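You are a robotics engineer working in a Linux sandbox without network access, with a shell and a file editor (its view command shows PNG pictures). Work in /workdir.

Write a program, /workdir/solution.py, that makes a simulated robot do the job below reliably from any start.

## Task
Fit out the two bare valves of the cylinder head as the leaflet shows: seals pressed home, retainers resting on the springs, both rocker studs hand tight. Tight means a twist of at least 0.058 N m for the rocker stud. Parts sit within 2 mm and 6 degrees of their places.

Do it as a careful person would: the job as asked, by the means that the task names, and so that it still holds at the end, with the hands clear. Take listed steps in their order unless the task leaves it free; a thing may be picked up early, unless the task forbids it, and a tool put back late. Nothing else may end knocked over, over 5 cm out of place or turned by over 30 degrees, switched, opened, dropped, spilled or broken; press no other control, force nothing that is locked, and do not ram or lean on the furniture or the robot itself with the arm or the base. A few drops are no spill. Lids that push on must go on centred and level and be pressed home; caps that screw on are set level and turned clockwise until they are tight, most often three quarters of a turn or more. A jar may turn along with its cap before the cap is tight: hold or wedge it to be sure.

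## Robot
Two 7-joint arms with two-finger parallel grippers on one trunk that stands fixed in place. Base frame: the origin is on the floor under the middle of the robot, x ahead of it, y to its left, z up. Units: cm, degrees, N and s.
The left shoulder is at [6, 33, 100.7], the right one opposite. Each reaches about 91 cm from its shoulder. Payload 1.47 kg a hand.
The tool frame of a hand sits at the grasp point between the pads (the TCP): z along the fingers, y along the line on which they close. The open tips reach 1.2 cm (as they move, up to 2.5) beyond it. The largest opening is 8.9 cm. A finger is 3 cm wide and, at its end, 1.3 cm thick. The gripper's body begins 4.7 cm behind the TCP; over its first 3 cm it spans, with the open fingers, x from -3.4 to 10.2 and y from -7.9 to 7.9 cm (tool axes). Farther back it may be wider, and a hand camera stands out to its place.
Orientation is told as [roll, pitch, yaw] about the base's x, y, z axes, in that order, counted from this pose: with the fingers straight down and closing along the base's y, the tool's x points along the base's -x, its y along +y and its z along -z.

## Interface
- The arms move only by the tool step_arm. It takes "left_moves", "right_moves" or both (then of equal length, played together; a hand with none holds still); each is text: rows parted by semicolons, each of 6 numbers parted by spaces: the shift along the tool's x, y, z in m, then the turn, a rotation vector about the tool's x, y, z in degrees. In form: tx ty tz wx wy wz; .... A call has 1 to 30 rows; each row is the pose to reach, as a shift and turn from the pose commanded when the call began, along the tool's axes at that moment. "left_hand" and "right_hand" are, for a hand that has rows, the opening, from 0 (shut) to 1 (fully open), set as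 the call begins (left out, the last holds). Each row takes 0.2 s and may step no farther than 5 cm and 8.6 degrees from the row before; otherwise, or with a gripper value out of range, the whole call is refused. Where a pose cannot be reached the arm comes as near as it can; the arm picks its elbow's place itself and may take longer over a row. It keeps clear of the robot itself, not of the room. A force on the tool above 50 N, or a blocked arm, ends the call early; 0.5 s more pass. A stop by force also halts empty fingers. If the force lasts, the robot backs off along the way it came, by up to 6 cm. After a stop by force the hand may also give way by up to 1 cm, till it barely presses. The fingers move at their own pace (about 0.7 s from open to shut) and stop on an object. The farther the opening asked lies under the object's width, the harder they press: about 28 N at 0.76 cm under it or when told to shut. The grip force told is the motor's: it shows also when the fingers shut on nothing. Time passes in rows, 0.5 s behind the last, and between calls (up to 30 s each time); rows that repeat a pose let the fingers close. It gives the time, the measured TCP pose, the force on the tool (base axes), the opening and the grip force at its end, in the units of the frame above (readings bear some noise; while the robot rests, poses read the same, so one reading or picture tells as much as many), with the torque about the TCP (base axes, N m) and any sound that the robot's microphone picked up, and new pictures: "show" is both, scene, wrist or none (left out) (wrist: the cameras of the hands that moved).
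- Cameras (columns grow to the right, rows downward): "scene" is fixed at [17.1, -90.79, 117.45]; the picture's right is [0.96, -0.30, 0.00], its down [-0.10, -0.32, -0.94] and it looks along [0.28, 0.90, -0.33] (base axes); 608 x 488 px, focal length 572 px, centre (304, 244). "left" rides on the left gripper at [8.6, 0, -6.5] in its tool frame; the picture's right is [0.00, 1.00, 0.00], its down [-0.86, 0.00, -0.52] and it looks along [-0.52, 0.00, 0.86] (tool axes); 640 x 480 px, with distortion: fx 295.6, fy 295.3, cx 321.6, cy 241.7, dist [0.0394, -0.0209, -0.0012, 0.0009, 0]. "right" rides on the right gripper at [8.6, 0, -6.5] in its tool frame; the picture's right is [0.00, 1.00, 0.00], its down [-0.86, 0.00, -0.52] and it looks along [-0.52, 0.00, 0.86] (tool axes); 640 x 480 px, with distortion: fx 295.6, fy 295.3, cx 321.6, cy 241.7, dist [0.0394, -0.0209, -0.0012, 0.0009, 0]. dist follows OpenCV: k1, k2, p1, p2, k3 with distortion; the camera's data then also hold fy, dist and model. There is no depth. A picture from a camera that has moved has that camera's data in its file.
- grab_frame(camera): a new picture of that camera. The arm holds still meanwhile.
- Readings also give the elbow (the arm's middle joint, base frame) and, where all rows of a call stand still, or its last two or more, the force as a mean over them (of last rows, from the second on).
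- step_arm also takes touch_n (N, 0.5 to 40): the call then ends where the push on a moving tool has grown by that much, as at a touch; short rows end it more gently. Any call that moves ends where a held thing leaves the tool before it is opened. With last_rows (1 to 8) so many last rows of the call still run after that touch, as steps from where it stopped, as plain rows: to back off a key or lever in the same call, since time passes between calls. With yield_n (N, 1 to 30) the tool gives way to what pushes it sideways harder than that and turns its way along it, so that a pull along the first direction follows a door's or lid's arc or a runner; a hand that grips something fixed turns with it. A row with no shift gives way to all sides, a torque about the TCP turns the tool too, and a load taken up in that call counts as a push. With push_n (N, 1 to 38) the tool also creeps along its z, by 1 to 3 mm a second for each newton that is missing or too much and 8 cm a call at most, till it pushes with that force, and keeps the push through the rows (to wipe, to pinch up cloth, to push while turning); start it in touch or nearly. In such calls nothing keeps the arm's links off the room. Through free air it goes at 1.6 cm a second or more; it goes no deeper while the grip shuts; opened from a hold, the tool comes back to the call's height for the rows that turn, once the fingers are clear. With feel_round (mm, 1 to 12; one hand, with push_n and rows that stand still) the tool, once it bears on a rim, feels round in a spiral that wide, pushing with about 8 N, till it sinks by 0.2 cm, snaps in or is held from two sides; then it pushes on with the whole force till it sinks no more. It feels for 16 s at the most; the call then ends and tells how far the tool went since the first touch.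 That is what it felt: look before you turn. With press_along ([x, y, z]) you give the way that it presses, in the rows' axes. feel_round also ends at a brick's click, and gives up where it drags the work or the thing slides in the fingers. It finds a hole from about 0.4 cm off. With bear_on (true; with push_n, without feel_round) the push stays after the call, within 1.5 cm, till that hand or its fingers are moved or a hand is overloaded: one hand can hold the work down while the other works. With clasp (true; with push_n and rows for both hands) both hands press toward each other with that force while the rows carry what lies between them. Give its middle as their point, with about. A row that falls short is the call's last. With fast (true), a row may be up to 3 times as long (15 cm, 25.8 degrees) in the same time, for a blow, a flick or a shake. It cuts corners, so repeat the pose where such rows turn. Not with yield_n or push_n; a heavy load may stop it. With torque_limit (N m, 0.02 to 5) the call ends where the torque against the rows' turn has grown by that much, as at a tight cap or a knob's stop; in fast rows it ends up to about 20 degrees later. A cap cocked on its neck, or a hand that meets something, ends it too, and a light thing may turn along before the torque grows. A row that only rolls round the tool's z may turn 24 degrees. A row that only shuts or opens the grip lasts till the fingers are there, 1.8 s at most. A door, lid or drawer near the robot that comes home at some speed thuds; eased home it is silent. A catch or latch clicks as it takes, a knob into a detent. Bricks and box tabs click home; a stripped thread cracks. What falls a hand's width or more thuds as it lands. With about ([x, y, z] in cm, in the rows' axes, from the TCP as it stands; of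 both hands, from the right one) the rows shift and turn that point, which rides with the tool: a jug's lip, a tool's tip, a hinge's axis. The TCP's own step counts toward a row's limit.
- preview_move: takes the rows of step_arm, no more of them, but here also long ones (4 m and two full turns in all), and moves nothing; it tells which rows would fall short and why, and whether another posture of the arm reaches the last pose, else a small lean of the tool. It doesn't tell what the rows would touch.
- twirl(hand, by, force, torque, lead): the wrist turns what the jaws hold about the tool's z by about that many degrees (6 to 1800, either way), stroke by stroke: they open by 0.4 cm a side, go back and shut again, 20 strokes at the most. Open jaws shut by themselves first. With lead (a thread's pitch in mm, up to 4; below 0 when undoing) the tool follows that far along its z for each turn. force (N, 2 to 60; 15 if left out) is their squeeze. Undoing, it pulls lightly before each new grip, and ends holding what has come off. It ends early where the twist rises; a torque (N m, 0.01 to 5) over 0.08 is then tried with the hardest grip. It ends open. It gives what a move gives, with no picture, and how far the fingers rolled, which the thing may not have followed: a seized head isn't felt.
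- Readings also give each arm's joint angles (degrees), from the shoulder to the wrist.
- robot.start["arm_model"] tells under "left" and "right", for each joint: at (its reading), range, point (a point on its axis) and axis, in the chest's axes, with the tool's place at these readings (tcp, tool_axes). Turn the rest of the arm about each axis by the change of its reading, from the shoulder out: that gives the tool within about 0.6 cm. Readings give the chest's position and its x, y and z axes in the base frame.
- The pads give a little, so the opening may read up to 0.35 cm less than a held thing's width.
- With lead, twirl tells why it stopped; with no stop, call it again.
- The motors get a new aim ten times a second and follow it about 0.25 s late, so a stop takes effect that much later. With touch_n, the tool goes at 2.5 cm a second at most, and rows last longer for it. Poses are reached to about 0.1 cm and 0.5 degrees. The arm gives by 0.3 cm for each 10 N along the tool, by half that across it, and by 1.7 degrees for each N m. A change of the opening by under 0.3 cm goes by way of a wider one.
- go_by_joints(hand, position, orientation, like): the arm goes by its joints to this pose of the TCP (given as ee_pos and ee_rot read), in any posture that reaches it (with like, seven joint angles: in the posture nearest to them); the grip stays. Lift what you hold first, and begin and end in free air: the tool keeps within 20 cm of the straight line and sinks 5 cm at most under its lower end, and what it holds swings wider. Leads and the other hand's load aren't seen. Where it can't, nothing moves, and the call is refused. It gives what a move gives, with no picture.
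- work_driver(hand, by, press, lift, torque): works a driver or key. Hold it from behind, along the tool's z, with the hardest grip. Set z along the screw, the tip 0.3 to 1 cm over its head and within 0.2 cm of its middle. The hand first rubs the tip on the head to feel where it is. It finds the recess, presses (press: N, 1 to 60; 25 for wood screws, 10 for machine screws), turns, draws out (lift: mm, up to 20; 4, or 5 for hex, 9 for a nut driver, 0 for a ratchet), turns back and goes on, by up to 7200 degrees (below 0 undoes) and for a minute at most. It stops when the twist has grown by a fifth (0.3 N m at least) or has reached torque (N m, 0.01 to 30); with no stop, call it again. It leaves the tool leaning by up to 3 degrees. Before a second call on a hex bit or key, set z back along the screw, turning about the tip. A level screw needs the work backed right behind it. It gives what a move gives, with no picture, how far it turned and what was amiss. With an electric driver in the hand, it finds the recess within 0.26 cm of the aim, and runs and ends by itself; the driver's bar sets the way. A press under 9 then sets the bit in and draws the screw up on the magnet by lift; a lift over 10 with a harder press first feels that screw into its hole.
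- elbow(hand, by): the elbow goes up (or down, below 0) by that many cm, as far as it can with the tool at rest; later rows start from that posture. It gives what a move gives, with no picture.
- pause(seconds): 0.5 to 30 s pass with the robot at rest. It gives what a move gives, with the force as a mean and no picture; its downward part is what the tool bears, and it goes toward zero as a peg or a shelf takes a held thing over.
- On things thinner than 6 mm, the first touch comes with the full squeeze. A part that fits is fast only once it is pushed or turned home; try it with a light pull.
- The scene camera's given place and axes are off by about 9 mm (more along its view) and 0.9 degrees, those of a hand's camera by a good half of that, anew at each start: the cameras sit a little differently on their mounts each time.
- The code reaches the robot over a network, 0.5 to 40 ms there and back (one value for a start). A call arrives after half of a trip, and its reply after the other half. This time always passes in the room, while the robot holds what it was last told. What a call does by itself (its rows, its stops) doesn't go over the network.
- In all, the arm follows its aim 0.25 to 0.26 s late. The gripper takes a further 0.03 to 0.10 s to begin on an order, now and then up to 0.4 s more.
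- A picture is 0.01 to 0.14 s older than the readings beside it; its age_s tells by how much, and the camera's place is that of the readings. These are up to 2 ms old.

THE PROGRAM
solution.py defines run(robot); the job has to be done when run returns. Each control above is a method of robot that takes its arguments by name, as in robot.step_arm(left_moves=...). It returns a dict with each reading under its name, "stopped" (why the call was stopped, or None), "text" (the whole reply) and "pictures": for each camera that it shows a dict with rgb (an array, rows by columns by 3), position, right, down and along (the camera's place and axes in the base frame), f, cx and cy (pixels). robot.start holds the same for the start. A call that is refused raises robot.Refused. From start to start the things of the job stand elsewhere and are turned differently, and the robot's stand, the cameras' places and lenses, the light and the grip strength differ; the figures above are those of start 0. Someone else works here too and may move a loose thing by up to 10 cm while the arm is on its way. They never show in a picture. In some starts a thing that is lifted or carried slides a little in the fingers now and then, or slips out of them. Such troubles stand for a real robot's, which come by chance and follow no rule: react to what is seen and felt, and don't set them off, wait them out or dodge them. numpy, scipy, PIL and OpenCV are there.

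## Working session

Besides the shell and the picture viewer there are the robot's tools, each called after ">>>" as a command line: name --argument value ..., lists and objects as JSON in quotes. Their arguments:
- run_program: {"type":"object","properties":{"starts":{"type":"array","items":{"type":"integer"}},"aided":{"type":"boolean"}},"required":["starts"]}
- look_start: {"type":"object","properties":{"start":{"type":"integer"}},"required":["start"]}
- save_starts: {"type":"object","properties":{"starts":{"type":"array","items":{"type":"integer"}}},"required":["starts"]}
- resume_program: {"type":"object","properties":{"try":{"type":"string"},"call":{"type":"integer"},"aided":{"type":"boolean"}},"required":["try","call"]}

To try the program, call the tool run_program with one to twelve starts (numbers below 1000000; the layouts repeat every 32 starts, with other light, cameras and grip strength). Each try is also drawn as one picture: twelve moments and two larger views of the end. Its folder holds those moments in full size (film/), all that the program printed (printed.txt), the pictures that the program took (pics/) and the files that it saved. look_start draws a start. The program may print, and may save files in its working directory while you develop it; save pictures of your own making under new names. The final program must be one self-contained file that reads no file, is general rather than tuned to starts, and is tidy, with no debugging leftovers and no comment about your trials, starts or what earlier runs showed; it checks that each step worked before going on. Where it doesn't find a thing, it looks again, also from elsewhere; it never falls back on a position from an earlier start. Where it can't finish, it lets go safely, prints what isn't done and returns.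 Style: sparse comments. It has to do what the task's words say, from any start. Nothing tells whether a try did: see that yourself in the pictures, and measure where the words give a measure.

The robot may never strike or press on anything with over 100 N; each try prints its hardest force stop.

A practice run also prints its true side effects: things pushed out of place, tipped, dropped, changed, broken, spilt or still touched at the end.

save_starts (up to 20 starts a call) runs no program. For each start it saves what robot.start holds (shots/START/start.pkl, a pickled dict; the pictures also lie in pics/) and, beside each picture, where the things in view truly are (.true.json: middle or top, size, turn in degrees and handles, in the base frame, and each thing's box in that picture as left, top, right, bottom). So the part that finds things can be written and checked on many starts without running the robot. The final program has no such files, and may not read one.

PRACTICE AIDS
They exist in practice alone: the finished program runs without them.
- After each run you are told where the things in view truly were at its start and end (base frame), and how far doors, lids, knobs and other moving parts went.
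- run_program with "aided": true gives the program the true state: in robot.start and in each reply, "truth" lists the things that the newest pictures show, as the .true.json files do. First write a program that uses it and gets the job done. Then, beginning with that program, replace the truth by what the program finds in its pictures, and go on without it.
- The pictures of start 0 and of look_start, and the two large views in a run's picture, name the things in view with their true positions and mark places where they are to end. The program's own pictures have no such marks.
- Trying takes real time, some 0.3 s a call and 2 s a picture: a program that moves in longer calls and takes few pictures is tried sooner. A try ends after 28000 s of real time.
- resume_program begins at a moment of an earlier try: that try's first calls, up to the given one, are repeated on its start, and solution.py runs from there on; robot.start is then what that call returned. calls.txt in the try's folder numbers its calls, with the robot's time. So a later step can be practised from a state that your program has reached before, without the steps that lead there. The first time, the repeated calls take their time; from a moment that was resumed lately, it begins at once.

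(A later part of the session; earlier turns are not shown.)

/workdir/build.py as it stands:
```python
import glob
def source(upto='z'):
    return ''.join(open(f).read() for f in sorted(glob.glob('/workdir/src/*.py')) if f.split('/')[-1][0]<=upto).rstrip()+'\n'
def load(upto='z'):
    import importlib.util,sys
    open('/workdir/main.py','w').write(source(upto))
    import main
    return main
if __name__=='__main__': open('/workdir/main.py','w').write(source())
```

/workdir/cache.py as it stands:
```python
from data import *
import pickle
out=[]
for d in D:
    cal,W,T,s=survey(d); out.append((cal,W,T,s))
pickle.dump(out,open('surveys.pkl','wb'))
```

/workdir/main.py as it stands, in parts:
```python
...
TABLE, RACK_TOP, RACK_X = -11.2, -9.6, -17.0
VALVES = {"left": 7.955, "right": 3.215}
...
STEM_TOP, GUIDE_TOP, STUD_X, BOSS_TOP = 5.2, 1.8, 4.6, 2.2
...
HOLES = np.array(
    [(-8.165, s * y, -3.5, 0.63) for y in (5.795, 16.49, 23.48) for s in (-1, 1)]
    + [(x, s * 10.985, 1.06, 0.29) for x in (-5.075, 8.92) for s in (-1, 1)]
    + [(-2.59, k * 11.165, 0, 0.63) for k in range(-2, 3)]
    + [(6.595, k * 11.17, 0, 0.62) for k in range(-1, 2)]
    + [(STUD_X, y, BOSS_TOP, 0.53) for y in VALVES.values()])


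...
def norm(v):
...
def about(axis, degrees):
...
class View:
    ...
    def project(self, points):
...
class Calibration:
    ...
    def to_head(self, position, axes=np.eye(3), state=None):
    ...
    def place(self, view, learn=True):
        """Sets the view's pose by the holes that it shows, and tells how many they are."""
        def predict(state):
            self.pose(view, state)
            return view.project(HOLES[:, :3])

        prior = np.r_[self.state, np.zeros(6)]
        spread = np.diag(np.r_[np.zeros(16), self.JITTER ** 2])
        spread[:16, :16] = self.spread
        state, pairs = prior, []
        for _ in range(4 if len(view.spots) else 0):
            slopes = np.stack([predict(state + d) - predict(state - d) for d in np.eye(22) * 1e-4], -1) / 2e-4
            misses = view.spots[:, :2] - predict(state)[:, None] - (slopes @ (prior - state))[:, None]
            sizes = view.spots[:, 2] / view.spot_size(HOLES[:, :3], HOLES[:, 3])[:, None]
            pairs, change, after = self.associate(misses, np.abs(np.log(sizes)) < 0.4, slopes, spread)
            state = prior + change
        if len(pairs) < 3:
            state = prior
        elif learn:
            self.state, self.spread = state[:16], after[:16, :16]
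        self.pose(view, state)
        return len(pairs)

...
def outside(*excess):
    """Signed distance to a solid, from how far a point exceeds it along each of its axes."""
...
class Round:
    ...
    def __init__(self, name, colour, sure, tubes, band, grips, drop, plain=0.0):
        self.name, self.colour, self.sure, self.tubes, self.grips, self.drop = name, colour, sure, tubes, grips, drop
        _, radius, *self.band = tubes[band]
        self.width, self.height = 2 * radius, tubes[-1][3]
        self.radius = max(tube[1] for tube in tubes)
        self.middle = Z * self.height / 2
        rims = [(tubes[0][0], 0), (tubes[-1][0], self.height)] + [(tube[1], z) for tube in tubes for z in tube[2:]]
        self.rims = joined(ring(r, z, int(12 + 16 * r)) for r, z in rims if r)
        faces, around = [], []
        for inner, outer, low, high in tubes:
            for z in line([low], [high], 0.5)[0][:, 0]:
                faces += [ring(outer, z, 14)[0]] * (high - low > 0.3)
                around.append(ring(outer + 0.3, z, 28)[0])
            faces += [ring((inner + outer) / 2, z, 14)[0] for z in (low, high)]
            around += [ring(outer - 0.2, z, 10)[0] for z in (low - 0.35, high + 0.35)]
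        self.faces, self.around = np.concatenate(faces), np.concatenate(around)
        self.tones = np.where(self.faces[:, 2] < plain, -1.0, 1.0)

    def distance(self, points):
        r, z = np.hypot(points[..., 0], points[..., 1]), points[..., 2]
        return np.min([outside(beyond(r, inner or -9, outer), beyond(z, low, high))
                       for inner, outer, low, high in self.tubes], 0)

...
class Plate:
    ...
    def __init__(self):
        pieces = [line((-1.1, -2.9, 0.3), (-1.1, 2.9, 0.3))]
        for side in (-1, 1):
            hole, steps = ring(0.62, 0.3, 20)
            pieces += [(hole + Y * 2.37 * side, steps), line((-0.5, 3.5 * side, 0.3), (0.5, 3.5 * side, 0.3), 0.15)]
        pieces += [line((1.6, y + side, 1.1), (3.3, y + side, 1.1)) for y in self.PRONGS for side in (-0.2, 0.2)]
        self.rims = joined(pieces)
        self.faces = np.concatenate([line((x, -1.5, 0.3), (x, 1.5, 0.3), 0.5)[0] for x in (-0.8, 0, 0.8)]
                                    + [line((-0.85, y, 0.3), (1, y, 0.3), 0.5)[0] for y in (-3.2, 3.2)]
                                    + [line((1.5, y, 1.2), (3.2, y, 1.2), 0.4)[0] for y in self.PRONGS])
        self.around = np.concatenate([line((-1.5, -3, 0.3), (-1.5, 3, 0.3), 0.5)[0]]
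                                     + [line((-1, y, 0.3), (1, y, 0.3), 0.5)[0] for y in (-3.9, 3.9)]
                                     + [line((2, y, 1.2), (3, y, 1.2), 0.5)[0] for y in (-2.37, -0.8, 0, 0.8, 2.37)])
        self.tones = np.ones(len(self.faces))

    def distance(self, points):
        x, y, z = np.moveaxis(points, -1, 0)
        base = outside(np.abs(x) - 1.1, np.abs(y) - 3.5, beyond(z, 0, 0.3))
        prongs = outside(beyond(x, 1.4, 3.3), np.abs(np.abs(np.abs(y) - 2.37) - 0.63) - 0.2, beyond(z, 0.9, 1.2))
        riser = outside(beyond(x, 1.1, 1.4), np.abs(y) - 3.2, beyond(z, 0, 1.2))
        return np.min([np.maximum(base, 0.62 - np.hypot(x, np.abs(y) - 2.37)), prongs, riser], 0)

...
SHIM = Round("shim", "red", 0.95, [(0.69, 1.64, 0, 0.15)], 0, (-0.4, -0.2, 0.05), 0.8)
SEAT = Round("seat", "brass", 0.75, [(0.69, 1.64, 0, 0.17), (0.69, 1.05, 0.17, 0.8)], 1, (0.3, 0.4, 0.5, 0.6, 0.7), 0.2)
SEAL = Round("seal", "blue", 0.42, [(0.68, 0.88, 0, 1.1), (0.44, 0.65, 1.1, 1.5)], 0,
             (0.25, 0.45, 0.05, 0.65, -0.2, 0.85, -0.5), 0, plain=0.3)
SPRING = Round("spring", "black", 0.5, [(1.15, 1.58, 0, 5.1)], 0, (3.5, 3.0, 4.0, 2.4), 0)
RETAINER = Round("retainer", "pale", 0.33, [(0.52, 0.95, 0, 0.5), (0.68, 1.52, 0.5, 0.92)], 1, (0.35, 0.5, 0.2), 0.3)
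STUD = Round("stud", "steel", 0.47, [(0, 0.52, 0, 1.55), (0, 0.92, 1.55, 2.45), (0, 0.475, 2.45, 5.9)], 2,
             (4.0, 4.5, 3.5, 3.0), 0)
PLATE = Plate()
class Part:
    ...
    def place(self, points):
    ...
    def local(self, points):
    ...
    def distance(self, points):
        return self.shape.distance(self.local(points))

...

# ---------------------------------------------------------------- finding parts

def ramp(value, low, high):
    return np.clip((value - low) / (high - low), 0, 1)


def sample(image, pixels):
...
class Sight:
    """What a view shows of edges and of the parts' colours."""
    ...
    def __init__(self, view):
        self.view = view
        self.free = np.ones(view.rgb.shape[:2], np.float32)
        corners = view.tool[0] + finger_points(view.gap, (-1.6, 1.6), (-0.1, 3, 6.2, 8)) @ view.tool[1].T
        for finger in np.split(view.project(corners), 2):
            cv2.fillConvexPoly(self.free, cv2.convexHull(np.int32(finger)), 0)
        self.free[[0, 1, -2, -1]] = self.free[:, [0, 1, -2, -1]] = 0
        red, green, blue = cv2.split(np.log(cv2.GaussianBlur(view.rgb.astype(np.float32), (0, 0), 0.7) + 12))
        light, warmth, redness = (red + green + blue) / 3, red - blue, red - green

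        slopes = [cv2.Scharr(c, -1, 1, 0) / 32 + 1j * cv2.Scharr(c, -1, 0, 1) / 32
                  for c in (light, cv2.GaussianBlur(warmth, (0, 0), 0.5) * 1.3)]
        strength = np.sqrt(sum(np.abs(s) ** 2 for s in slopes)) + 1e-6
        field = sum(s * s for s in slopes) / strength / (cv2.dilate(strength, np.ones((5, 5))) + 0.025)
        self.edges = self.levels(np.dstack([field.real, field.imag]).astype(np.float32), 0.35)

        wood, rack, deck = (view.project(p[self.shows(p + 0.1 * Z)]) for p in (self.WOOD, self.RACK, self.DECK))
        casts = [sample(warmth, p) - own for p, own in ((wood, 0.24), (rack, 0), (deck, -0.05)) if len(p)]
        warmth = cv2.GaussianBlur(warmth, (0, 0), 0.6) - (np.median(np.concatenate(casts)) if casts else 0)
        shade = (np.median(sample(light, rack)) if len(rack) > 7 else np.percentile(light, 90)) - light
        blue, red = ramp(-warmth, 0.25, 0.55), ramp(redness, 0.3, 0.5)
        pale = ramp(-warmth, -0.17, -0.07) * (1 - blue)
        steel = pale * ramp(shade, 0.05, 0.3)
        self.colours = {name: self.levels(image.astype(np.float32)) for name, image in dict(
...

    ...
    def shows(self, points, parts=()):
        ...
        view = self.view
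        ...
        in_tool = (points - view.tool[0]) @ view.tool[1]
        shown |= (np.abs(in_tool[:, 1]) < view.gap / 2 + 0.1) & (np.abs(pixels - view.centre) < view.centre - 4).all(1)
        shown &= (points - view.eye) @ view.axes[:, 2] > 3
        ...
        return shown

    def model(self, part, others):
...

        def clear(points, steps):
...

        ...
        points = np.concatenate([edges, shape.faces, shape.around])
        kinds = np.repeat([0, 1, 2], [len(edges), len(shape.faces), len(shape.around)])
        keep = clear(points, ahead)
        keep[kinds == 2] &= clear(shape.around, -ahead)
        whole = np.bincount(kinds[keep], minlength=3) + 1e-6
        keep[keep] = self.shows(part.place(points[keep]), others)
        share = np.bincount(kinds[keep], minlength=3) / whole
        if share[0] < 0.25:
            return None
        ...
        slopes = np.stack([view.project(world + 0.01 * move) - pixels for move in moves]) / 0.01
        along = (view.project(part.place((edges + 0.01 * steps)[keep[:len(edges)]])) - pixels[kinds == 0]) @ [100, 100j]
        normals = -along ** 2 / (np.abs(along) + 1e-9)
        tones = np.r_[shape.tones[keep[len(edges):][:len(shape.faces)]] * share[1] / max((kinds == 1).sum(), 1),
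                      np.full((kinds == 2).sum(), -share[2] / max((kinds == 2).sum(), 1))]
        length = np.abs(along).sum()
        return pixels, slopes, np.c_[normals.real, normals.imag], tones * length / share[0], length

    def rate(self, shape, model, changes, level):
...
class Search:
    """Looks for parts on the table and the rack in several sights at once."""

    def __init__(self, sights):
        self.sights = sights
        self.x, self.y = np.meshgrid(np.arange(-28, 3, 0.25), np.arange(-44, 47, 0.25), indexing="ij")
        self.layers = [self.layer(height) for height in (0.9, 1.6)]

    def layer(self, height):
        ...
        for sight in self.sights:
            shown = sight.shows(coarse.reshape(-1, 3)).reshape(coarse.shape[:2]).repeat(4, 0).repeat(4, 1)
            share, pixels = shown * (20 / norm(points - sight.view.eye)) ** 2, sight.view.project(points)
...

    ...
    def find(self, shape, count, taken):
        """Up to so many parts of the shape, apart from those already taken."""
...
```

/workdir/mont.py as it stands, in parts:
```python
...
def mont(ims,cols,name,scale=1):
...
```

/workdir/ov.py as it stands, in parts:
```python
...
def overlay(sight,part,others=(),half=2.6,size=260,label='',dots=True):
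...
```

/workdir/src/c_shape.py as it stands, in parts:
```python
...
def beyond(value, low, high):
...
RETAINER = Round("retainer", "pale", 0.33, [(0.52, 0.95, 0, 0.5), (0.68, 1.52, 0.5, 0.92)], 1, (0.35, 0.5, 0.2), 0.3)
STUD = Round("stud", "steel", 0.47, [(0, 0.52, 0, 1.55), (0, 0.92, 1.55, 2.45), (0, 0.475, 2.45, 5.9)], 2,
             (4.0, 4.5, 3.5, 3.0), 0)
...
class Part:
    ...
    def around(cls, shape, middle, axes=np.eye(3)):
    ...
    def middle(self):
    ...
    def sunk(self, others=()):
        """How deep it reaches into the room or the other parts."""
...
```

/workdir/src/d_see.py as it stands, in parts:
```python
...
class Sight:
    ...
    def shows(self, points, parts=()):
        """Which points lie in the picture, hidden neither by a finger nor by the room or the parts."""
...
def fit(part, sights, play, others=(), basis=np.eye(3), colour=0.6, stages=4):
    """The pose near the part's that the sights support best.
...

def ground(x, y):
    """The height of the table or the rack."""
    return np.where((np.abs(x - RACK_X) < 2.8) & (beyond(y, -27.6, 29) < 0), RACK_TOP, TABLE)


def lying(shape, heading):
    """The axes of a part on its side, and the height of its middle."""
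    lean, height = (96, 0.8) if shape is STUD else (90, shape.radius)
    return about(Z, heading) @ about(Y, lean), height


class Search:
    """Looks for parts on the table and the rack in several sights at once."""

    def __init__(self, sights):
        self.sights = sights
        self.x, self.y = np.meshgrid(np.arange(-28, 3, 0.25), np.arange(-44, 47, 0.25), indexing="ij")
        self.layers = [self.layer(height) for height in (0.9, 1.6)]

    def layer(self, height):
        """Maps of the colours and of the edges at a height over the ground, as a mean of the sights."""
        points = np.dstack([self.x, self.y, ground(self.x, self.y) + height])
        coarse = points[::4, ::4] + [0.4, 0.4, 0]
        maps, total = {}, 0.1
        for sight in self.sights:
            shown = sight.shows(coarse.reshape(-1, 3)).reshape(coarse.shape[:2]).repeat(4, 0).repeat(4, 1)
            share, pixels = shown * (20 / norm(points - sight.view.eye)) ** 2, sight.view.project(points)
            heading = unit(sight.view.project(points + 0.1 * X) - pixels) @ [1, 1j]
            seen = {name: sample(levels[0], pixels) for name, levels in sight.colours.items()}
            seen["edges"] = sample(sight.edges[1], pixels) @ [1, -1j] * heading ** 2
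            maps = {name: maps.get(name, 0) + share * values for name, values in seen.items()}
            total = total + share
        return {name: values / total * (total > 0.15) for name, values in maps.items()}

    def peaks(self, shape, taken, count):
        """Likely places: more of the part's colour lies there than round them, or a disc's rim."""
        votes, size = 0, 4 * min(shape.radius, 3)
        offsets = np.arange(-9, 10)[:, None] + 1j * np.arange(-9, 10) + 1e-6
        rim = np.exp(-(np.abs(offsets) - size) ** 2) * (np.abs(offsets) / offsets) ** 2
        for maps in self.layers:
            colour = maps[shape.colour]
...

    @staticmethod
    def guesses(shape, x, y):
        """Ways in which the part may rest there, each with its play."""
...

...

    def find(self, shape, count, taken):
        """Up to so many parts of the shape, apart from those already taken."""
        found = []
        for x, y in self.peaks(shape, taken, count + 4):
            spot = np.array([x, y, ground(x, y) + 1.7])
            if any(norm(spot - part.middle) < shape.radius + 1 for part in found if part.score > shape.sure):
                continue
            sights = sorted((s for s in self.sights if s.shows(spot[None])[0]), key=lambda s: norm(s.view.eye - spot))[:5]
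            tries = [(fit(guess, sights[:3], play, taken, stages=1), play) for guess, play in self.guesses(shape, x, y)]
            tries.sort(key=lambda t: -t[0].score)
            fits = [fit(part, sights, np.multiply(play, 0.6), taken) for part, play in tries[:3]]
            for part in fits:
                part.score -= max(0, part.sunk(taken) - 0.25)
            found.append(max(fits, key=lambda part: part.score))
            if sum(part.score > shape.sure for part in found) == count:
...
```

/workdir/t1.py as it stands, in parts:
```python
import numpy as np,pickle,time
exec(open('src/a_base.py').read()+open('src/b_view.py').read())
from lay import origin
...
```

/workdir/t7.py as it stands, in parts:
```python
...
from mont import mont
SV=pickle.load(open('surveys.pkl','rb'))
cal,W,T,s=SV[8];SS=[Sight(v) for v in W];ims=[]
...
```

View /workdir/v/a.png

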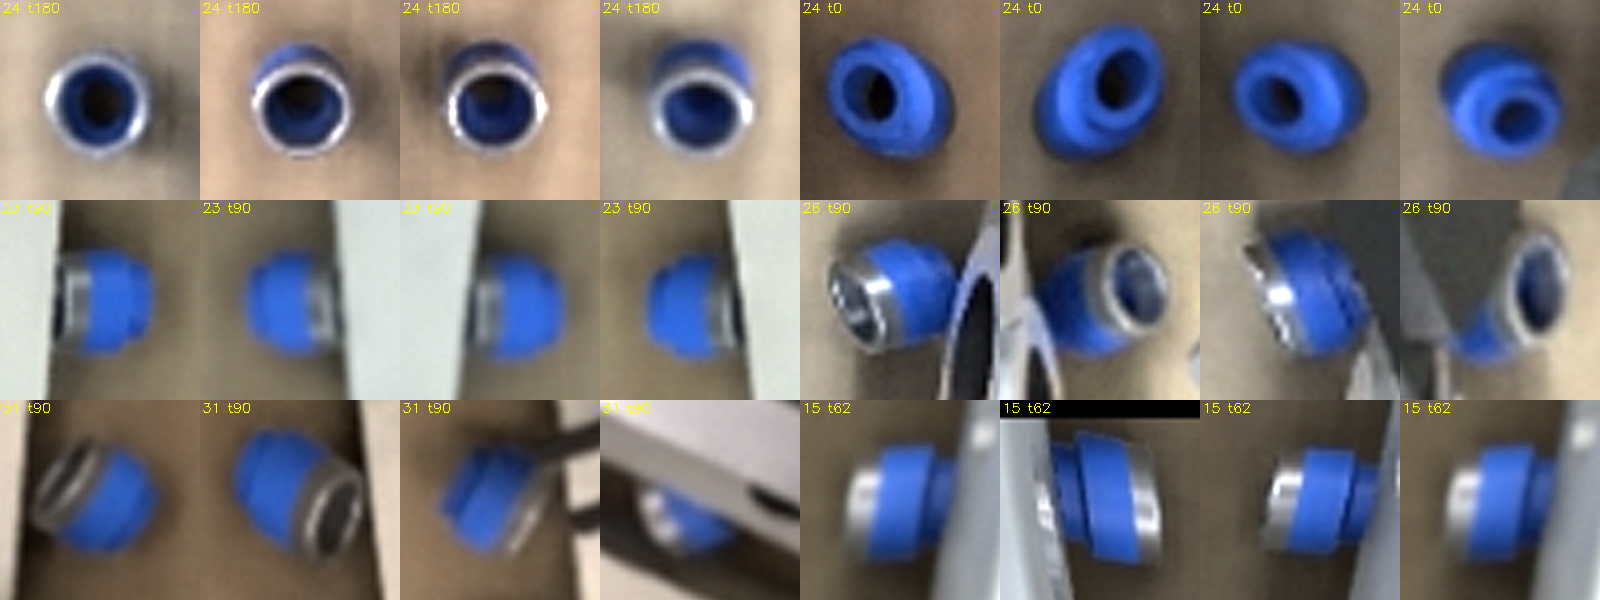

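```bash
cd /workdir; export OMP_NUM_THREADS=1 OPENBLAS_NUM_THREADS=1; python3 - <<'E'
p='src/c_shape.py';s=open(p).read()
s=s.replace("        self.tones = np.where(self.faces[:, 2] < plain, -1.0, 1.0)\n","        self.plain = self.faces[:, 2] < plain\n")
s=s.replace("        self.tones = np.ones(len(self.faces))\n","        self.plain = np.zeros(len(self.faces), bool)\n")
open(p,'w').write(s)
p='src/d_see.py';s=open(p).read()
s=s.replace('''        kinds = np.repeat([0, 1, 2], [len(edges), len(shape.faces), len(shape.around)])
        keep = clear(points, ahead)
        keep[kinds == 2] &= clear(shape.around, -ahead)
''','''        kinds = np.r_[np.full(len(edges), EDGE), np.where(shape.plain, PLAIN, COLOURED), np.full(len(shape.around), PLAIN)]
        keep = clear(points, ahead)
        keep[-len(shape.around):] &= clear(shape.around, -ahead)
''')
s=s.replace('''        tones = np.r_[shape.tones[keep[len(edges):][:len(shape.faces)]] * share[1] / max((kinds == 1).sum(), 1),
                      np.full((kinds == 2).sum(), -share[2] / max((kinds == 2).sum(), 1))]
        length = np.abs(along).sum()
        return pixels, slopes, np.c_[normals.real, normals.imag], tones * length / share[0], length
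''','''        tones = np.where(kinds == PLAIN, -1 / whole[PLAIN], 1 / whole[COLOURED])[kinds != EDGE]
        length = np.abs(along).sum()
        return pixels, slopes, np.c_[normals.real, normals.imag], tones * length / share, length
''')
s=s.replace('''        share = np.bincount(kinds[keep], minlength=3) / whole
        if share[0] < 0.25:''','''        share = keep[kinds == EDGE].sum() / whole[EDGE]
        if share < 0.25:''').replace("pixels[kinds == 0]","pixels[kinds == EDGE]")
s=s.replace('''finding parts

''','''finding parts

EDGE, COLOURED, PLAIN = range(3)


''')
open(p,'w').write(s)
E
cat > t4.py <<'E'
import build;build.load()
from main import *
import sys,time,pickle
SV=pickle.load(open('surveys.pkl','rb'))
SHP=dict(shim=SHIM,seal=SEAL,seat=SEAT,plate=PLATE,spring=SPRING,retainer=RETAINER,stud=STUD)
only=[a for a in sys.argv[1:] if a in SHP]
for cal,W,T,s in [SV[int(k)] for k in sys.argv[1:] if k.isdigit()]:
    S=Search([Sight(v) for v in W]);taken=[];out=[];t0=time.time()
    for k,sh in SHP.items():
        n=1 if k in('shim','plate') else 2
        F=S.find(sh,n,taken)
        for p in F[:n]:
            c=p.middle if sh.round else p.place(np.array([1.1,0,.6]))
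            t=min([t for t in T if t[0]==k],key=lambda t:norm(t[1]-c));e=c-t[1]
            if norm(e)>.2 or abs(p.lean-t[2])>4 or t[2]>40 or p.score<sh.sure+.06: out.append('%s[%.2f e%.2f l%d/%d h%d/%d]'%(k,p.score,norm(e),p.lean,t[2],np.degrees(np.arctan2(p.axes[1,2],p.axes[0,2])),t[3]))
        if len(F)<n: out.append('MISSING '+k)
        taken+=[p for p in F[:n] if p.score>sh.sure]
    print(s,'%.0fs'%(time.time()-t0),*out)
    pickle.dump([(p.shape.name,p.position,p.axes) for p in taken],open(f'v/det{s}.pkl','wb'))
E
(python3 t4.py 0 1 2 3 4 5 6 > o1.txt &  python3 t4.py 7 8 9 10 11 12 13 > o2.txt; wait); cat o1.txt o2.txt
```

```text
0 9s seat[1.15 e0.21 l5/0 h-150/90] retainer[0.52 e0.20 l19/25 h-99/93] retainer[0.45 e0.06 l10/0 h144/90] stud[0.63 e0.15 l95/96 h179/89]
5 10s shim[1.29 e0.20 l0/0 h38/90] seat[1.13 e0.15 l4/0 h-119/90] spring[0.63 e0.16 l90/90 h3/93] retainer[0.52 e0.12 l8/0 h-35/90] retainer[0.39 e0.11 l13/0 h-91/90]
11 11s stud[0.56 e0.17 l95/96 h-176/103]
12 11s stud[0.68 e0.17 l95/96 h-1/89]
13 12s stud[0.76 e0.19 l95/96 h2/103]
15 11s seal[0.81 e0.15 l83/62 h0/-66] seat[1.14 e0.07 l1/12 h51/91]
16 11s retainer[0.44 e0.33 l1/0 h24/90]
23 11s seal[0.90 e0.20 l82/90 h0/-89] retainer[0.50 e0.13 l10/0 h-176/90] stud[0.58 e0.14 l95/96 h-179/79] stud[0.51 e34.27 l95/96 h-59/79]
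24 11s seal[0.62 e0.05 l179/180 h-79/-136]
26 11s seal[0.70 e0.15 l84/90 h20/-69] seat[1.18 e0.03 l4/0 h-132/90]
28 13s retainer[0.49 e0.17 l8/0 h-89/90] stud[0.47 e42.69 l95/0 h36/-37]
30 12s
27 13s retainer[0.42 e0.10 l14/24 h-98/99] retainer[0.40 e0.24 l11/0 h-106/90]
31 14s seal[0.87 e0.09 l102/90 h-26/60] plate[1.07 e0.21 l0/0 h-151/-70] spring[0.67 e0.11 l89/90 h2/-88] retainer[0.48 e0.15 l9/0 h-85/90] retainer[0.44 e0.08 l11/6 h-87/84]
```

```bash
cd /workdir; export OMP_NUM_THREADS=1 OPENBLAS_NUM_THREADS=1; python3 - <<'E'
p='src/d_see.py';s=open(p).read()
a=s.index('def ground(x, y)');b=s.index('class Search')
s=s[:a]+'''def ground(x, y):
    """The height of the table, the rack or the deck."""
    return np.select([(np.abs(x - RACK_X) < 2.8) & (beyond(y, -27.6, 29) < 0), (x > -4.6) & (np.abs(y) < 24)],
                     [RACK_TOP, 0], TABLE)


def resting(shape, x, y, lean=0, heading=0):
    """A part on the ground there, leaning so much toward the heading."""
    lean += 6 * (shape is STUD and lean == 90)
    part = Part.around(shape, np.array([x, y, 0.0]), about(Z, heading) @ about(Y, lean))
    part.position[2] += ground(x, y) - part.place(shape.rims[0])[:, 2].min() - 0.3 * (shape is PLATE)
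    return part


def guesses(shape, x, y):
    """Ways in which a part may rest there, each with its play: the plain ones, and those that need a prop."""
    def ways(leans, step, play, lift=0):
        parts = [resting(shape, x, y, lean, heading) for lean in leans for heading in range(0, 360, step)]
        return [(Part(shape, part.position + lift * Z, part.axes), play) for part in parts]

    if shape is PLATE:
        return ways([0], 30, (0.8, 0.8, 0.2, 2, 2, 14), 1.2 * (ground(x, y) == RACK_TOP)), []
    if shape.height < 1:
        return ([way for lift in (0, 0.85) for way in ways([0], 360, (0.35, 0.35, 0.2, 1, 1, 0), lift)],
                ways([20], 60, (0.35, 0.35, 0.25, 10, 10, 0)))
    standing = ways([0, 180] if shape is SEAL else [0], 360, (0.4, 0.4, 0.05, 1, 1, 0))
    if shape is SEAL:
        return standing + ways([90], 45, (0.3, 0.3, 0.05, 1, 1, 22)), ways([60], 45, (0.3, 0.3, 0.15, 15, 15, 22))
    lying = ways([90], 30, (0.7, 0.7, 0.05, 1, 1, 14))
    return standing + lying[:6 if shape is SPRING else 12], []


def best_pose(shape, x, y, sights, others):
    """The part of this shape that the sights show best near the place."""
    sights = [sight for sight in sights if sight.shows(np.array([[x, y, ground(x, y) + 1.7]]))[0]]
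    sights = sorted(sights, key=lambda sight: norm(sight.view.eye - [x, y, TABLE]))[:5]
    fits = []
    for ways, doubt in zip(guesses(shape, x, y), (0, 0.03)):
        tries = [(fit(guess, sights[:3], play, others, stages=1), play) for guess, play in ways]
        for part, play in sorted(tries, key=lambda tried: -tried[0].score)[:3]:
            fits.append(fit(part, sights, np.multiply(play, 0.6), others))
            fits[-1].score -= doubt + max(0, fits[-1].sunk(others) - 0.25)
    return max(fits, key=lambda part: part.score)


'''+s[b:]
a=s.index('    @staticmethod\n    def guesses');
s=s[:a]+'''    def find(self, shape, count, taken):
        """Up to so many parts of the shape, apart from those already taken."""
        found = []
        for x, y in self.peaks(shape, taken, count + 5):
            if sum(part.score > 1.3 * shape.sure for part in found) >= count:
                break
            if all(norm(part.middle[:2] - [x, y]) > shape.radius + 1 for part in found if part.score > shape.sure):
                found.append(best_pose(shape, x, y, self.sights, taken))
        found = sorted((part for part in found if part.score > shape.sure), key=lambda part: -part.score)
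        return [part for k, part in enumerate(found)
                if all(norm(part.middle - other.middle) > 1.5 * shape.radius for other in found[:k])][:count]


'''
s=s.replace("np.arange(-28, 3, 0.25)","np.arange(-28, 9, 0.25)")
open(p,'w').write(s)
p='src/c_shape.py';s=open(p).read()
s=s.replace('"steel", 0.47,','"steel", 0.5,')
open(p,'w').write(s)
E
(python3 t4.py 0 1 2 3 4 5 6 > o1.txt &  python3 t4.py 7 8 9 10 11 12 13 > o2.txt; wait); cat o1.txt o2.txt
```

```text
0 15s retainer[0.50 e0.19 l19/25 h-112/93] stud[0.63 e0.16 l96/96 h179/89] MISSING stud
5 17s shim[1.29 e0.21 l0/0 h63/90] spring[0.63 e13.38 l89/0 h0/-60]
11 17s plate[0.81 e0.22 l0/0 h-8/-69] stud[0.57 e0.18 l96/96 h-176/103]
12 15s stud[0.70 e0.14 l96/96 h-1/89]
13 18s plate[0.86 e0.20 l1/0 h167/-80] stud[0.75 e0.20 l95/96 h2/103]
15 14s seal[0.87 e0.09 l62/62 h1/-66] seat[1.10 e0.22 l0/12 h85/91]
16 15s plate[0.70 e0.42 l0/0 h138/-90]
23 16s seal[0.85 e0.02 l89/90 h-1/-89] stud[0.61 e0.15 l95/96 h-179/79] MISSING stud
24 19s seal[0.62 e0.05 l179/180 h-74/-136] plate[0.96 e0.20 l0/0 h163/-92]
26 18s seal[0.67 e0.12 l89/90 h20/-69] plate[0.92 e0.22 l0/0 h139/-90]
28 16s plate[0.85 e0.25 l0/0 h121/-89] stud[0.52 e39.38 l96/0 h4/-37] MISSING stud
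30 14s
27 17s retainer[0.46 e23.98 l27/24 h-106/99]
31 21s seal[0.86 e0.06 l89/90 h-25/60] plate[1.07 e0.25 l0/0 h-120/-70] spring[0.68 e0.12 l90/90 h-177/-88] retainer[0.59 e11.41 l0/6 h131/84]
```

```bash
cd /workdir; export OMP_NUM_THREADS=1 OPENBLAS_NUM_THREADS=1; python3 - <<'E'
p='src/d_see.py';s=open(p).read()
s=s.replace('''    """Looks for parts on the table and the rack in several sights at once."""

    def __init__(self, sights):
        self.sights = sights
        self.x, self.y = np.meshgrid(np.arange(-28, 8, 0.25), np.arange(-44, 47, 0.25), indexing="ij")
'''.replace("-28, 8","-28, 9"),'''    """Looks for parts in several sights at once, either on the table and the rack or on the head's deck."""

    def __init__(self, sights, deck=False):
        self.sights = sights
        self.x, self.y = np.meshgrid(np.arange(*(-5, 9) if deck else (-28, 3), 0.25), np.arange(-44, 47, 0.25), indexing="ij")
        self.zone = (ground(self.x, self.y) == 0) == deck
''')
s=s.replace("shown = sight.shows(coarse.reshape(-1, 3)).reshape(coarse.shape[:2]).repeat(4, 0).repeat(4, 1)","shown = sight.shows(coarse.reshape(-1, 3)).reshape(coarse.shape[:2]).repeat(4, 0).repeat(4, 1) & self.zone")
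open(p,'w').write(s)
E
sed -i "s/out.append('%s\[%.2f e%.2f l%d\/%d h%d\/%d\]'%(k,p.score,norm(e),/out.append('%s[%.2f e%s l%d\/%d h%d\/%d]'%(k,p.score,np.round(e,2),/" t4.py
(python3 t4.py 0 1 2 3 4 5 6 > o1.txt &  python3 t4.py 7 8 9 10 11 12 13 > o2.txt; wait); cat o1.txt o2.txt
cat > t8.py <<'E'
import build;build.load()
from main import *
import pickle
from ov import overlay
from mont import mont
SV=pickle.load(open('surveys.pkl','rb'));ims=[]
for k in (6,10):
    cal,W,T,s=SV[k];SS=[Sight(v) for v in W]
    p=[Part(PLATE,a,b) for n,a,b in pickle.load(open(f'v/det{s}.pkl','rb')) if 'plate' in n][0];print(p.position)
    G=sorted([g for g in SS if g.shows(p.middle[None]+Z*1)[0]],key=lambda g:norm(g.view.eye-p.middle))
    for g in (G*4)[:4]: ims+= [overlay(g,p,half=4.6,size=380)]
mont(ims,4,'v/a.png')
E
python3 t8.py
```

```text
0 24s retainer[0.50 e[ 0.04 -0.05 -0.18] l19/25 h-112/93] stud[0.63 e[ 0.15 -0.02  0.05] l96/96 h179/89]
5 19s shim[1.29 e[ 0.05  0.1  -0.18] l0/0 h63/90] spring[0.62 e[-0.18  0.01  0.05] l89/90 h-177/93] retainer[0.62 e[-6.94 -5.94 -2.59] l0/0 h80/90]
11 27s plate[0.81 e[-0.03  0.04 -0.21] l0/0 h-8/-69] stud[0.57 e[ 0.17 -0.03  0.05] l96/96 h-176/103]
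12 19s stud[0.70 e[-0.12 -0.04  0.07] l96/96 h-1/89]
13 19s plate[0.86 e[-0.06  0.02 -0.19] l1/0 h167/-80] stud[0.75 e[-0.19  0.08  0.02] l95/96 h2/103]
15 18s seal[0.87 e[-0.07 -0.04 -0.04] l62/62 h1/-66] seat[1.10 e[-0.06 -0.06  0.21] l0/12 h85/91]
16 17s plate[0.70 e[-0.06 -0.12 -0.39] l0/0 h138/-90]
23 24s seal[0.85 e[0.01 0.   0.02] l89/90 h-1/-89] stud[0.61 e[ 0.14 -0.    0.06] l95/96 h-179/79]
24 23s seal[0.62 e[ 0.01 -0.05  0.03] l179/180 h-74/-136] plate[0.96 e[-0.04  0.01 -0.2 ] l0/0 h163/-92]
26 21s seal[0.67 e[ 0.08  0.08 -0.05] l89/90 h20/-69] plate[0.92 e[ 0.02  0.03 -0.22] l0/0 h139/-90]
28 18s plate[0.85 e[ 0.12 -0.09 -0.2 ] l0/0 h121/-89]
30 16s
27 26s retainer[0.42 e[ 12.46 -17.93  -1.83] l20/24 h60/99] MISSING stud
31 18s seal[0.86 e[ 0.04 -0.04 -0.01] l89/90 h-25/60] plate[1.07 e[ 0.02 -0.1  -0.23] l0/0 h-120/-70] spring[0.68 e[-0.02 -0.09  0.07] l90/90 h-177/-88] retainer[0.59 e[ 4.98 10.11 -1.77] l0/6 h131/84]
[-17.35532501 -23.33175486  -8.80312531]
[-16.77794058 -23.91624113  -8.61008733]
```

View /workdir/v/a.png

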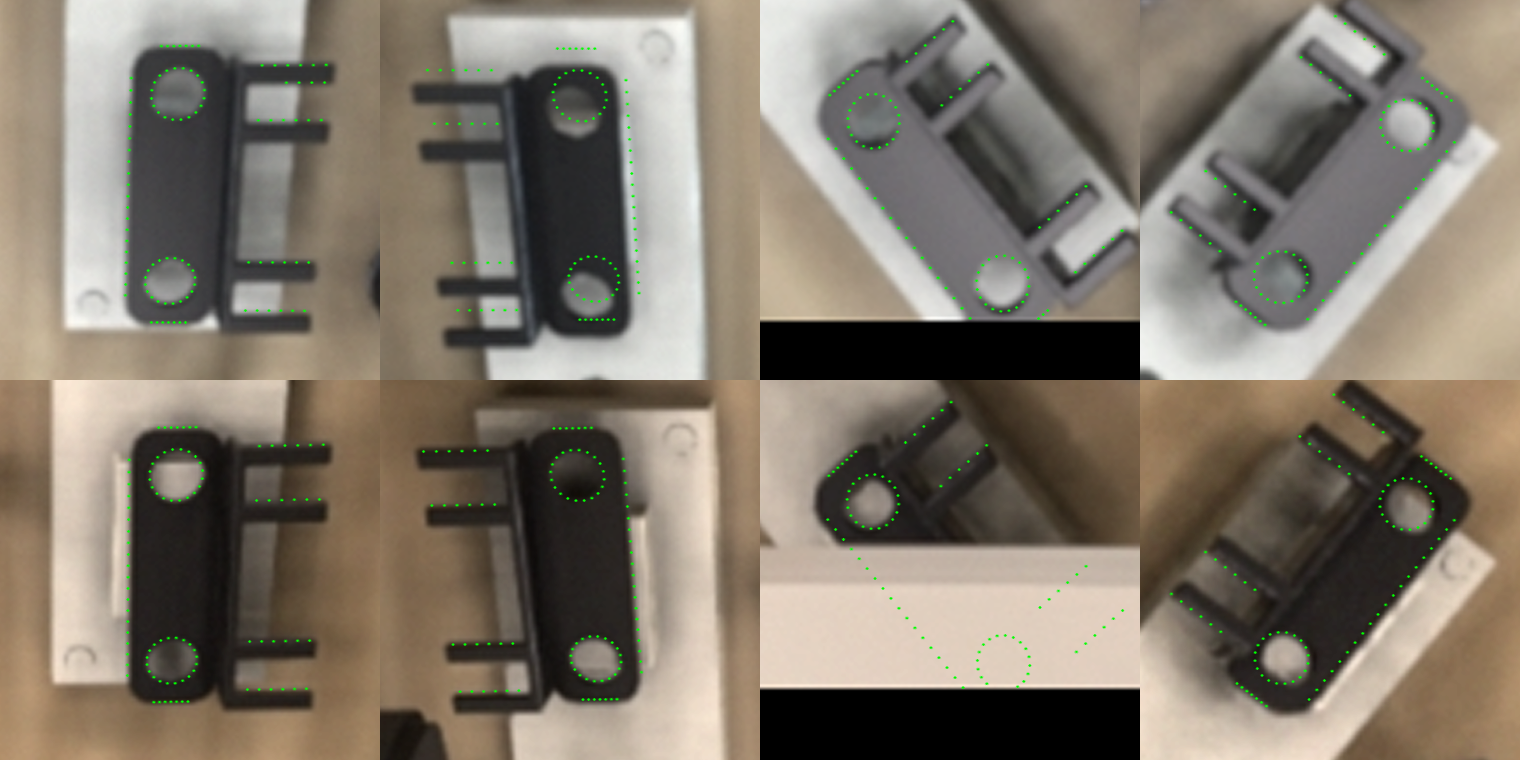

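```bash
cd /workdir; export OMP_NUM_THREADS=1 OPENBLAS_NUM_THREADS=1; cat > t9.py <<'E'
import build;build.load()
from main import *
import pickle
from mont import mont
SV=pickle.load(open('surveys.pkl','rb'));ims=[]
for cal,W,T,s in SV:
    print(s,[v.holes for v in W],[int(100*norm(v.tool[0]-cal.to_head(*v.reading)[0])) for v in W])
for k,j in ((6,1),(10,2)):
    cal,W,T,s=SV[k];SS=[Sight(v) for v in W]
    p=[Part(PLATE,a,b) for n,a,b in pickle.load(open(f'v/det{s}.pkl','rb')) if 'plate' in n][0]
    g=sorted([g for g in SS if g.shows(p.middle[None]+Z*1)[0]],key=lambda g:norm(g.view.eye-p.middle))[j]
    v=g.view;print(SS.index(g),v.eye);im=v.rgb.copy()
    for q in v.project(np.r_[HOLES[:,:3],[(-17,-13.6,-9.6),(-17,-17.2,-9.6)],[p.middle]]): cv2.circle(im,tuple(np.int32(q)),2,(0,255,0),-1)
    for q in v.spots: cv2.circle(im,tuple(np.int32(q[:2])),int(q[2])+3,(255,0,0),1)
    ims.append(im)
mont(ims,2,'v/a.png')
E
python3 t9.py
```

```text
0 [4, 2, 14, 13, 3, 3, 3, 2, 15, 13, 2, 1] [3, 0, 5, 8, 8, 10, 4, 0, 6, 2, 0, 0]
5 [2, 2, 14, 14, 2, 3, 1, 2, 12, 14, 2, 4] [0, 0, 2, 6, 0, 5, 0, 0, 5, 2, 0, 2]
11 [4, 2, 14, 14, 2, 3, 1, 2, 15, 13, 2, 1] [3, 0, 14, 4, 0, 9, 0, 0, 6, 5, 0, 0]
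12 [3, 2, 14, 13, 2, 2, 2, 2, 15, 13, 3, 3] [8, 0, 1, 1, 0, 0, 0, 0, 4, 12, 9, 4]
13 [3, 2, 14, 14, 2, 1, 2, 2, 15, 13, 2, 1] [4, 0, 7, 3, 0, 0, 0, 0, 7, 2, 0, 0]
15 [3, 2, 14, 13, 2, 2, 1, 2, 15, 13, 2, 1] [4, 0, 4, 4, 0, 0, 0, 0, 8, 2, 0, 0]
16 [2, 2, 12, 14, 2, 1, 1, 2, 15, 13, 2, 2] [0, 0, 2, 6, 0, 0, 0, 0, 6, 11, 0, 0]
23 [4, 2, 14, 13, 2, 1, 1, 2, 13, 15, 2, 1] [3, 0, 1, 3, 0, 0, 0, 0, 8, 5, 0, 0]
24 [3, 2, 12, 13, 2, 3, 2, 2, 15, 13, 2, 1] [2, 0, 6, 11, 0, 3, 0, 0, 2, 4, 0, 0]
26 [1, 2, 14, 13, 2, 3, 1, 3, 15, 13, 2, 1] [0, 0, 5, 4, 0, 1, 0, 9, 5, 3, 0, 0]
28 [3, 2, 12, 14, 2, 1, 1, 2, 15, 12, 2, 1] [4, 0, 6, 15, 0, 0, 0, 0, 9, 6, 0, 0]
30 [4, 3, 14, 13, 1, 1, 2, 2, 15, 13, 2, 1] [5, 5, 9, 3, 0, 0, 0, 0, 12, 7, 0, 0]
27 [2, 3, 3, 16, 3, 1, 4, 3, 5, 15, 2, 1] [0, 3, 11, 6, 4, 0, 4, 8, 6, 2, 0, 0]
31 [5, 3, 3, 16, 2, 1, 2, 3, 5, 15, 3, 1] [2, 11, 7, 5, 0, 0, 0, 5, 7, 7, 5, 0]
5 [-22.88876091 -32.28910272  14.98781883]
2 [-6.41275619 -9.2324041  20.57823402]
```

View /workdir/v/a.png

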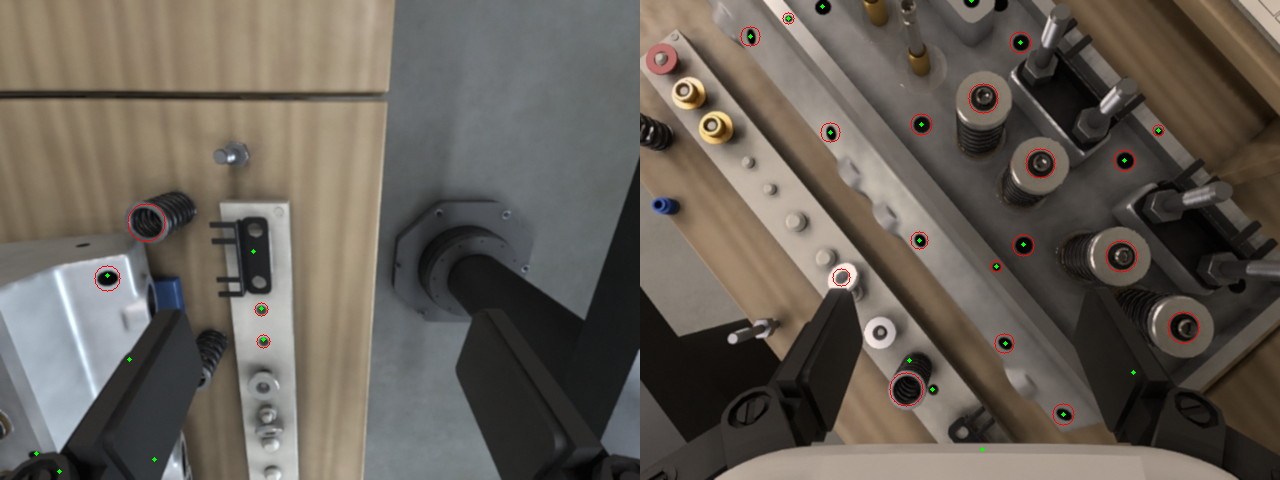

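```bash
cd /workdir; export OMP_NUM_THREADS=1 OPENBLAS_NUM_THREADS=1; python3 - <<'E'
p='src/a_base.py';s=open(p).read()
s=s.replace('''    + [(STUD_X, y, BOSS_TOP, 0.53) for y in VALVES.values()])''','''    + [(STUD_X, y, BOSS_TOP, 0.53) for y in VALVES.values()]
    + [(RACK_X, y, RACK_TOP, 0.53) for y in (-13.6, -17.2)])''')
open(p,'w').write(s)
p='src/b_view.py';s=open(p).read()
s=s.replace('''        if len(pairs) < 3:
            state = prior
        elif learn:''','''        if len(pairs) < (3 if np.trace(self.spread) > 0.5 else 2):
            state = prior
        elif learn and len(pairs) > 3:''')
open(p,'w').write(s)
p='src/c_shape.py';s=open(p).read()
s=s.replace('''    def distance(self, points):
        r, z = np.hypot(points[..., 0], points[..., 1]), points[..., 2]
        return np.min([outside(beyond(r, inner or -9, outer), beyond(z, low, high))''','''    def distance(self, points, solid=False):
        r, z = np.hypot(points[..., 0], points[..., 1]), points[..., 2]
        return np.min([outside(beyond(r, -9 if solid or not inner else inner, outer), beyond(z, low, high))''')
s=s.replace('''    def distance(self, points):
        x, y, z = np.moveaxis(points, -1, 0)
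        base''','''    def distance(self, points, solid=False):
        x, y, z = np.moveaxis(points, -1, 0)
        base''').replace("np.maximum(base, 0.62 - np.hypot(x, np.abs(y) - 2.37))","base if solid else np.maximum(base, 0.62 - np.hypot(x, np.abs(y) - 2.37))")
s=s.replace("return self.shape.distance(self.local(points))","return self.shape.distance(self.local(points), solid=True)")
open(p,'w').write(s)
p='src/d_see.py';s=open(p).read()
s=s.replace('''        self.free[[0, 1, -2, -1]] = self.free[:, [0, 1, -2, -1]] = 0
''','''        self.free[:2] = self.free[-55:] = self.free[:, [0, 1, -2, -1]] = 0
''')
s=s.replace("(np.abs(pixels - view.centre) < view.centre - 4).all(1)","(np.abs(pixels - view.centre) < view.centre - [4, 58]).all(1)")
open(p,'w').write(s)
E
python3 cache.py; cat > t9.py <<'E'
import build;build.load()
from main import *
import pickle
SV=pickle.load(open('surveys.pkl','rb'));E=[]
for cal,W,T,s in SV:
    print(s,[v.holes for v in W],np.round(np.trace(cal.spread),2),np.round(cal.state[2]-84.2,2))
E
python3 t9.py
sed -i 's/spring=SPRING,retainer=RETAINER,stud=STUD/spring=SPRING,stud=STUD,retainer=RETAINER/' t4.py
(python3 t4.py 0 1 2 3 4 5 6 > o1.txt &  python3 t4.py 7 8 9 10 11 12 13 > o2.txt; wait); cat o1.txt o2.txt
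```

```text
0 [5, 4, 16, 15, 5, 3, 4, 2, 17, 13, 4, 1] 0.04 0.06
5 [3, 4, 16, 15, 4, 5, 1, 3, 12, 16, 2, 5] 0.05 0.06
11 [6, 4, 16, 16, 4, 4, 2, 2, 17, 13, 3, 1] 0.05 -0.01
12 [4, 3, 16, 15, 4, 3, 2, 2, 16, 13, 4, 3] 0.05 0.05
13 [5, 4, 16, 16, 4, 3, 3, 2, 17, 13, 4, 1] 0.05 -0.02
15 [5, 4, 16, 15, 4, 4, 2, 2, 17, 13, 3, 1] 0.05 0.11
16 [4, 4, 14, 16, 4, 3, 2, 2, 17, 13, 4, 2] 0.05 -0.02
23 [6, 4, 16, 15, 4, 3, 1, 4, 13, 17, 2, 2] 0.05 0.05
24 [4, 3, 13, 14, 3, 3, 2, 2, 15, 13, 2, 1] 0.07 0.22
26 [3, 4, 16, 16, 4, 5, 2, 3, 17, 13, 4, 1] 0.05 -0.16
28 [3, 3, 12, 14, 2, 2, 1, 2, 15, 12, 2, 1] 0.09 -0.24
30 [5, 4, 15, 14, 2, 2, 2, 2, 16, 13, 2, 1] 0.07 -0.03
27 [4, 5, 5, 17, 5, 2, 5, 3, 5, 15, 2, 1] 0.04 -0.03
31 [7, 5, 5, 17, 4, 2, 3, 3, 5, 15, 4, 1] 0.04 0.07
0 24s plate[0.94 e[ 0.01 -0.   -0.21] l0/0 h128/-95] stud[0.64 e[ 0.14 -0.01  0.05] l96/96 h178/89]
5 16s seat[1.16 e[ 0.04 -0.02 -0.17] l17/22 h-124/85] spring[0.63 e[-0.17 -0.02  0.06] l89/90 h-177/93] retainer[0.53 e[ 0.01  0.04 -0.07] l8/0 h-98/90]
11 20s stud[0.63 e[ 0.16 -0.06  0.05] l95/96 h-177/103]
12 17s stud[0.70 e[-0.19 -0.06  0.05] l95/96 h-1/89]
13 14s stud[0.79 e[-0.16  0.02  0.09] l95/96 h2/103]
15 15s seal[1.04 e[ 0.01 -0.06  0.01] l61/62 h0/-66]
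16 13s plate[0.97 e[ 0.02  0.02 -0.21] l0/0 h141/-90]
23 15s seal[0.92 e[ 0.03 -0.04 -0.02] l89/90 h1/-89] stud[0.66 e[ 0.1  -0.01  0.04] l95/96 h-179/79]
24 19s seal[0.67 e[-0.02 -0.07  0.03] l179/180 h-74/-136]
26 15s MISSING seal
28 14s
30 16s
27 20s retainer[0.41 e[ 0.01 -0.12 -0.05] l16/24 h-112/99]
31 19s seal[0.87 e[-0.05  0.05 -0.01] l89/90 h-30/60] spring[0.68 e[-0.02 -0.1   0.06] l90/90 h-177/-88] retainer[0.43 e[-0.02 -0.09 -0.08] l0/6 h67/84]
```

```bash
cd /workdir; export OMP_NUM_THREADS=1 OPENBLAS_NUM_THREADS=1; cat > t9.py <<'E'
import build;build.load()
from main import *
import pickle
from ov import overlay
from mont import mont
SV=pickle.load(open('surveys.pkl','rb'))
cal,W,T,s=SV[9];SS=[Sight(v) for v in W];S=Search(SS)
for x,y in S.peaks(SEAL,[],7):
    p=best_pose(SEAL,x,y,SS,[]);print(x,y,p.score,p.middle,p.lean,p.sunk())
c=np.array([-7.9,2.1,-10.3])
print([(int(g.shows(c[None]+Z*.8)[0]),np.round(g.view.project(c))) for g in SS])
E
python3 t9.py
```

```text
-21.75 3.25 1.0284355438050206 [-21.7141831    3.29272468 -10.42383432] 0.3024091105552531 -0.02206707000732422
-8.25 -19.0 0.25724192977056815 [ -8.57992926 -18.99039572 -10.1858577 ] 63.59391068576483 0.6988754272460938
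-8.25 -17.0 0.28913412999505594 [ -8.9885495  -16.90315408 -10.12358036] 68.74976413866213 0.4417104721069336
-8.25 17.0 0.27650264203349983 [ -8.68912607  16.87482457 -10.06582941] 62.21657262485968 0.5666904449462891
-8.25 19.0 0.14348298385014846 [ -8.58122237  19.0147193  -10.29790458] 62.401972196406554 0.76898193359375
-7.5 2.25 0.0 [ -7.5    2.25 -10.45] 0.0 0.09293580055236816
[(1, array([468., 189.])), (0, array([ 524., -143.])), (0, array([246., 190.])), (0, array([295., 326.])), (1, array([165., 293.])), (0, array([194., 450.])), (1, array([182., 231.])), (0, array([144., -65.])), (0, array([374., 223.])), (0, array([324., 292.])), (1, array([484., 255.])), (0, array([452., 425.]))]
```

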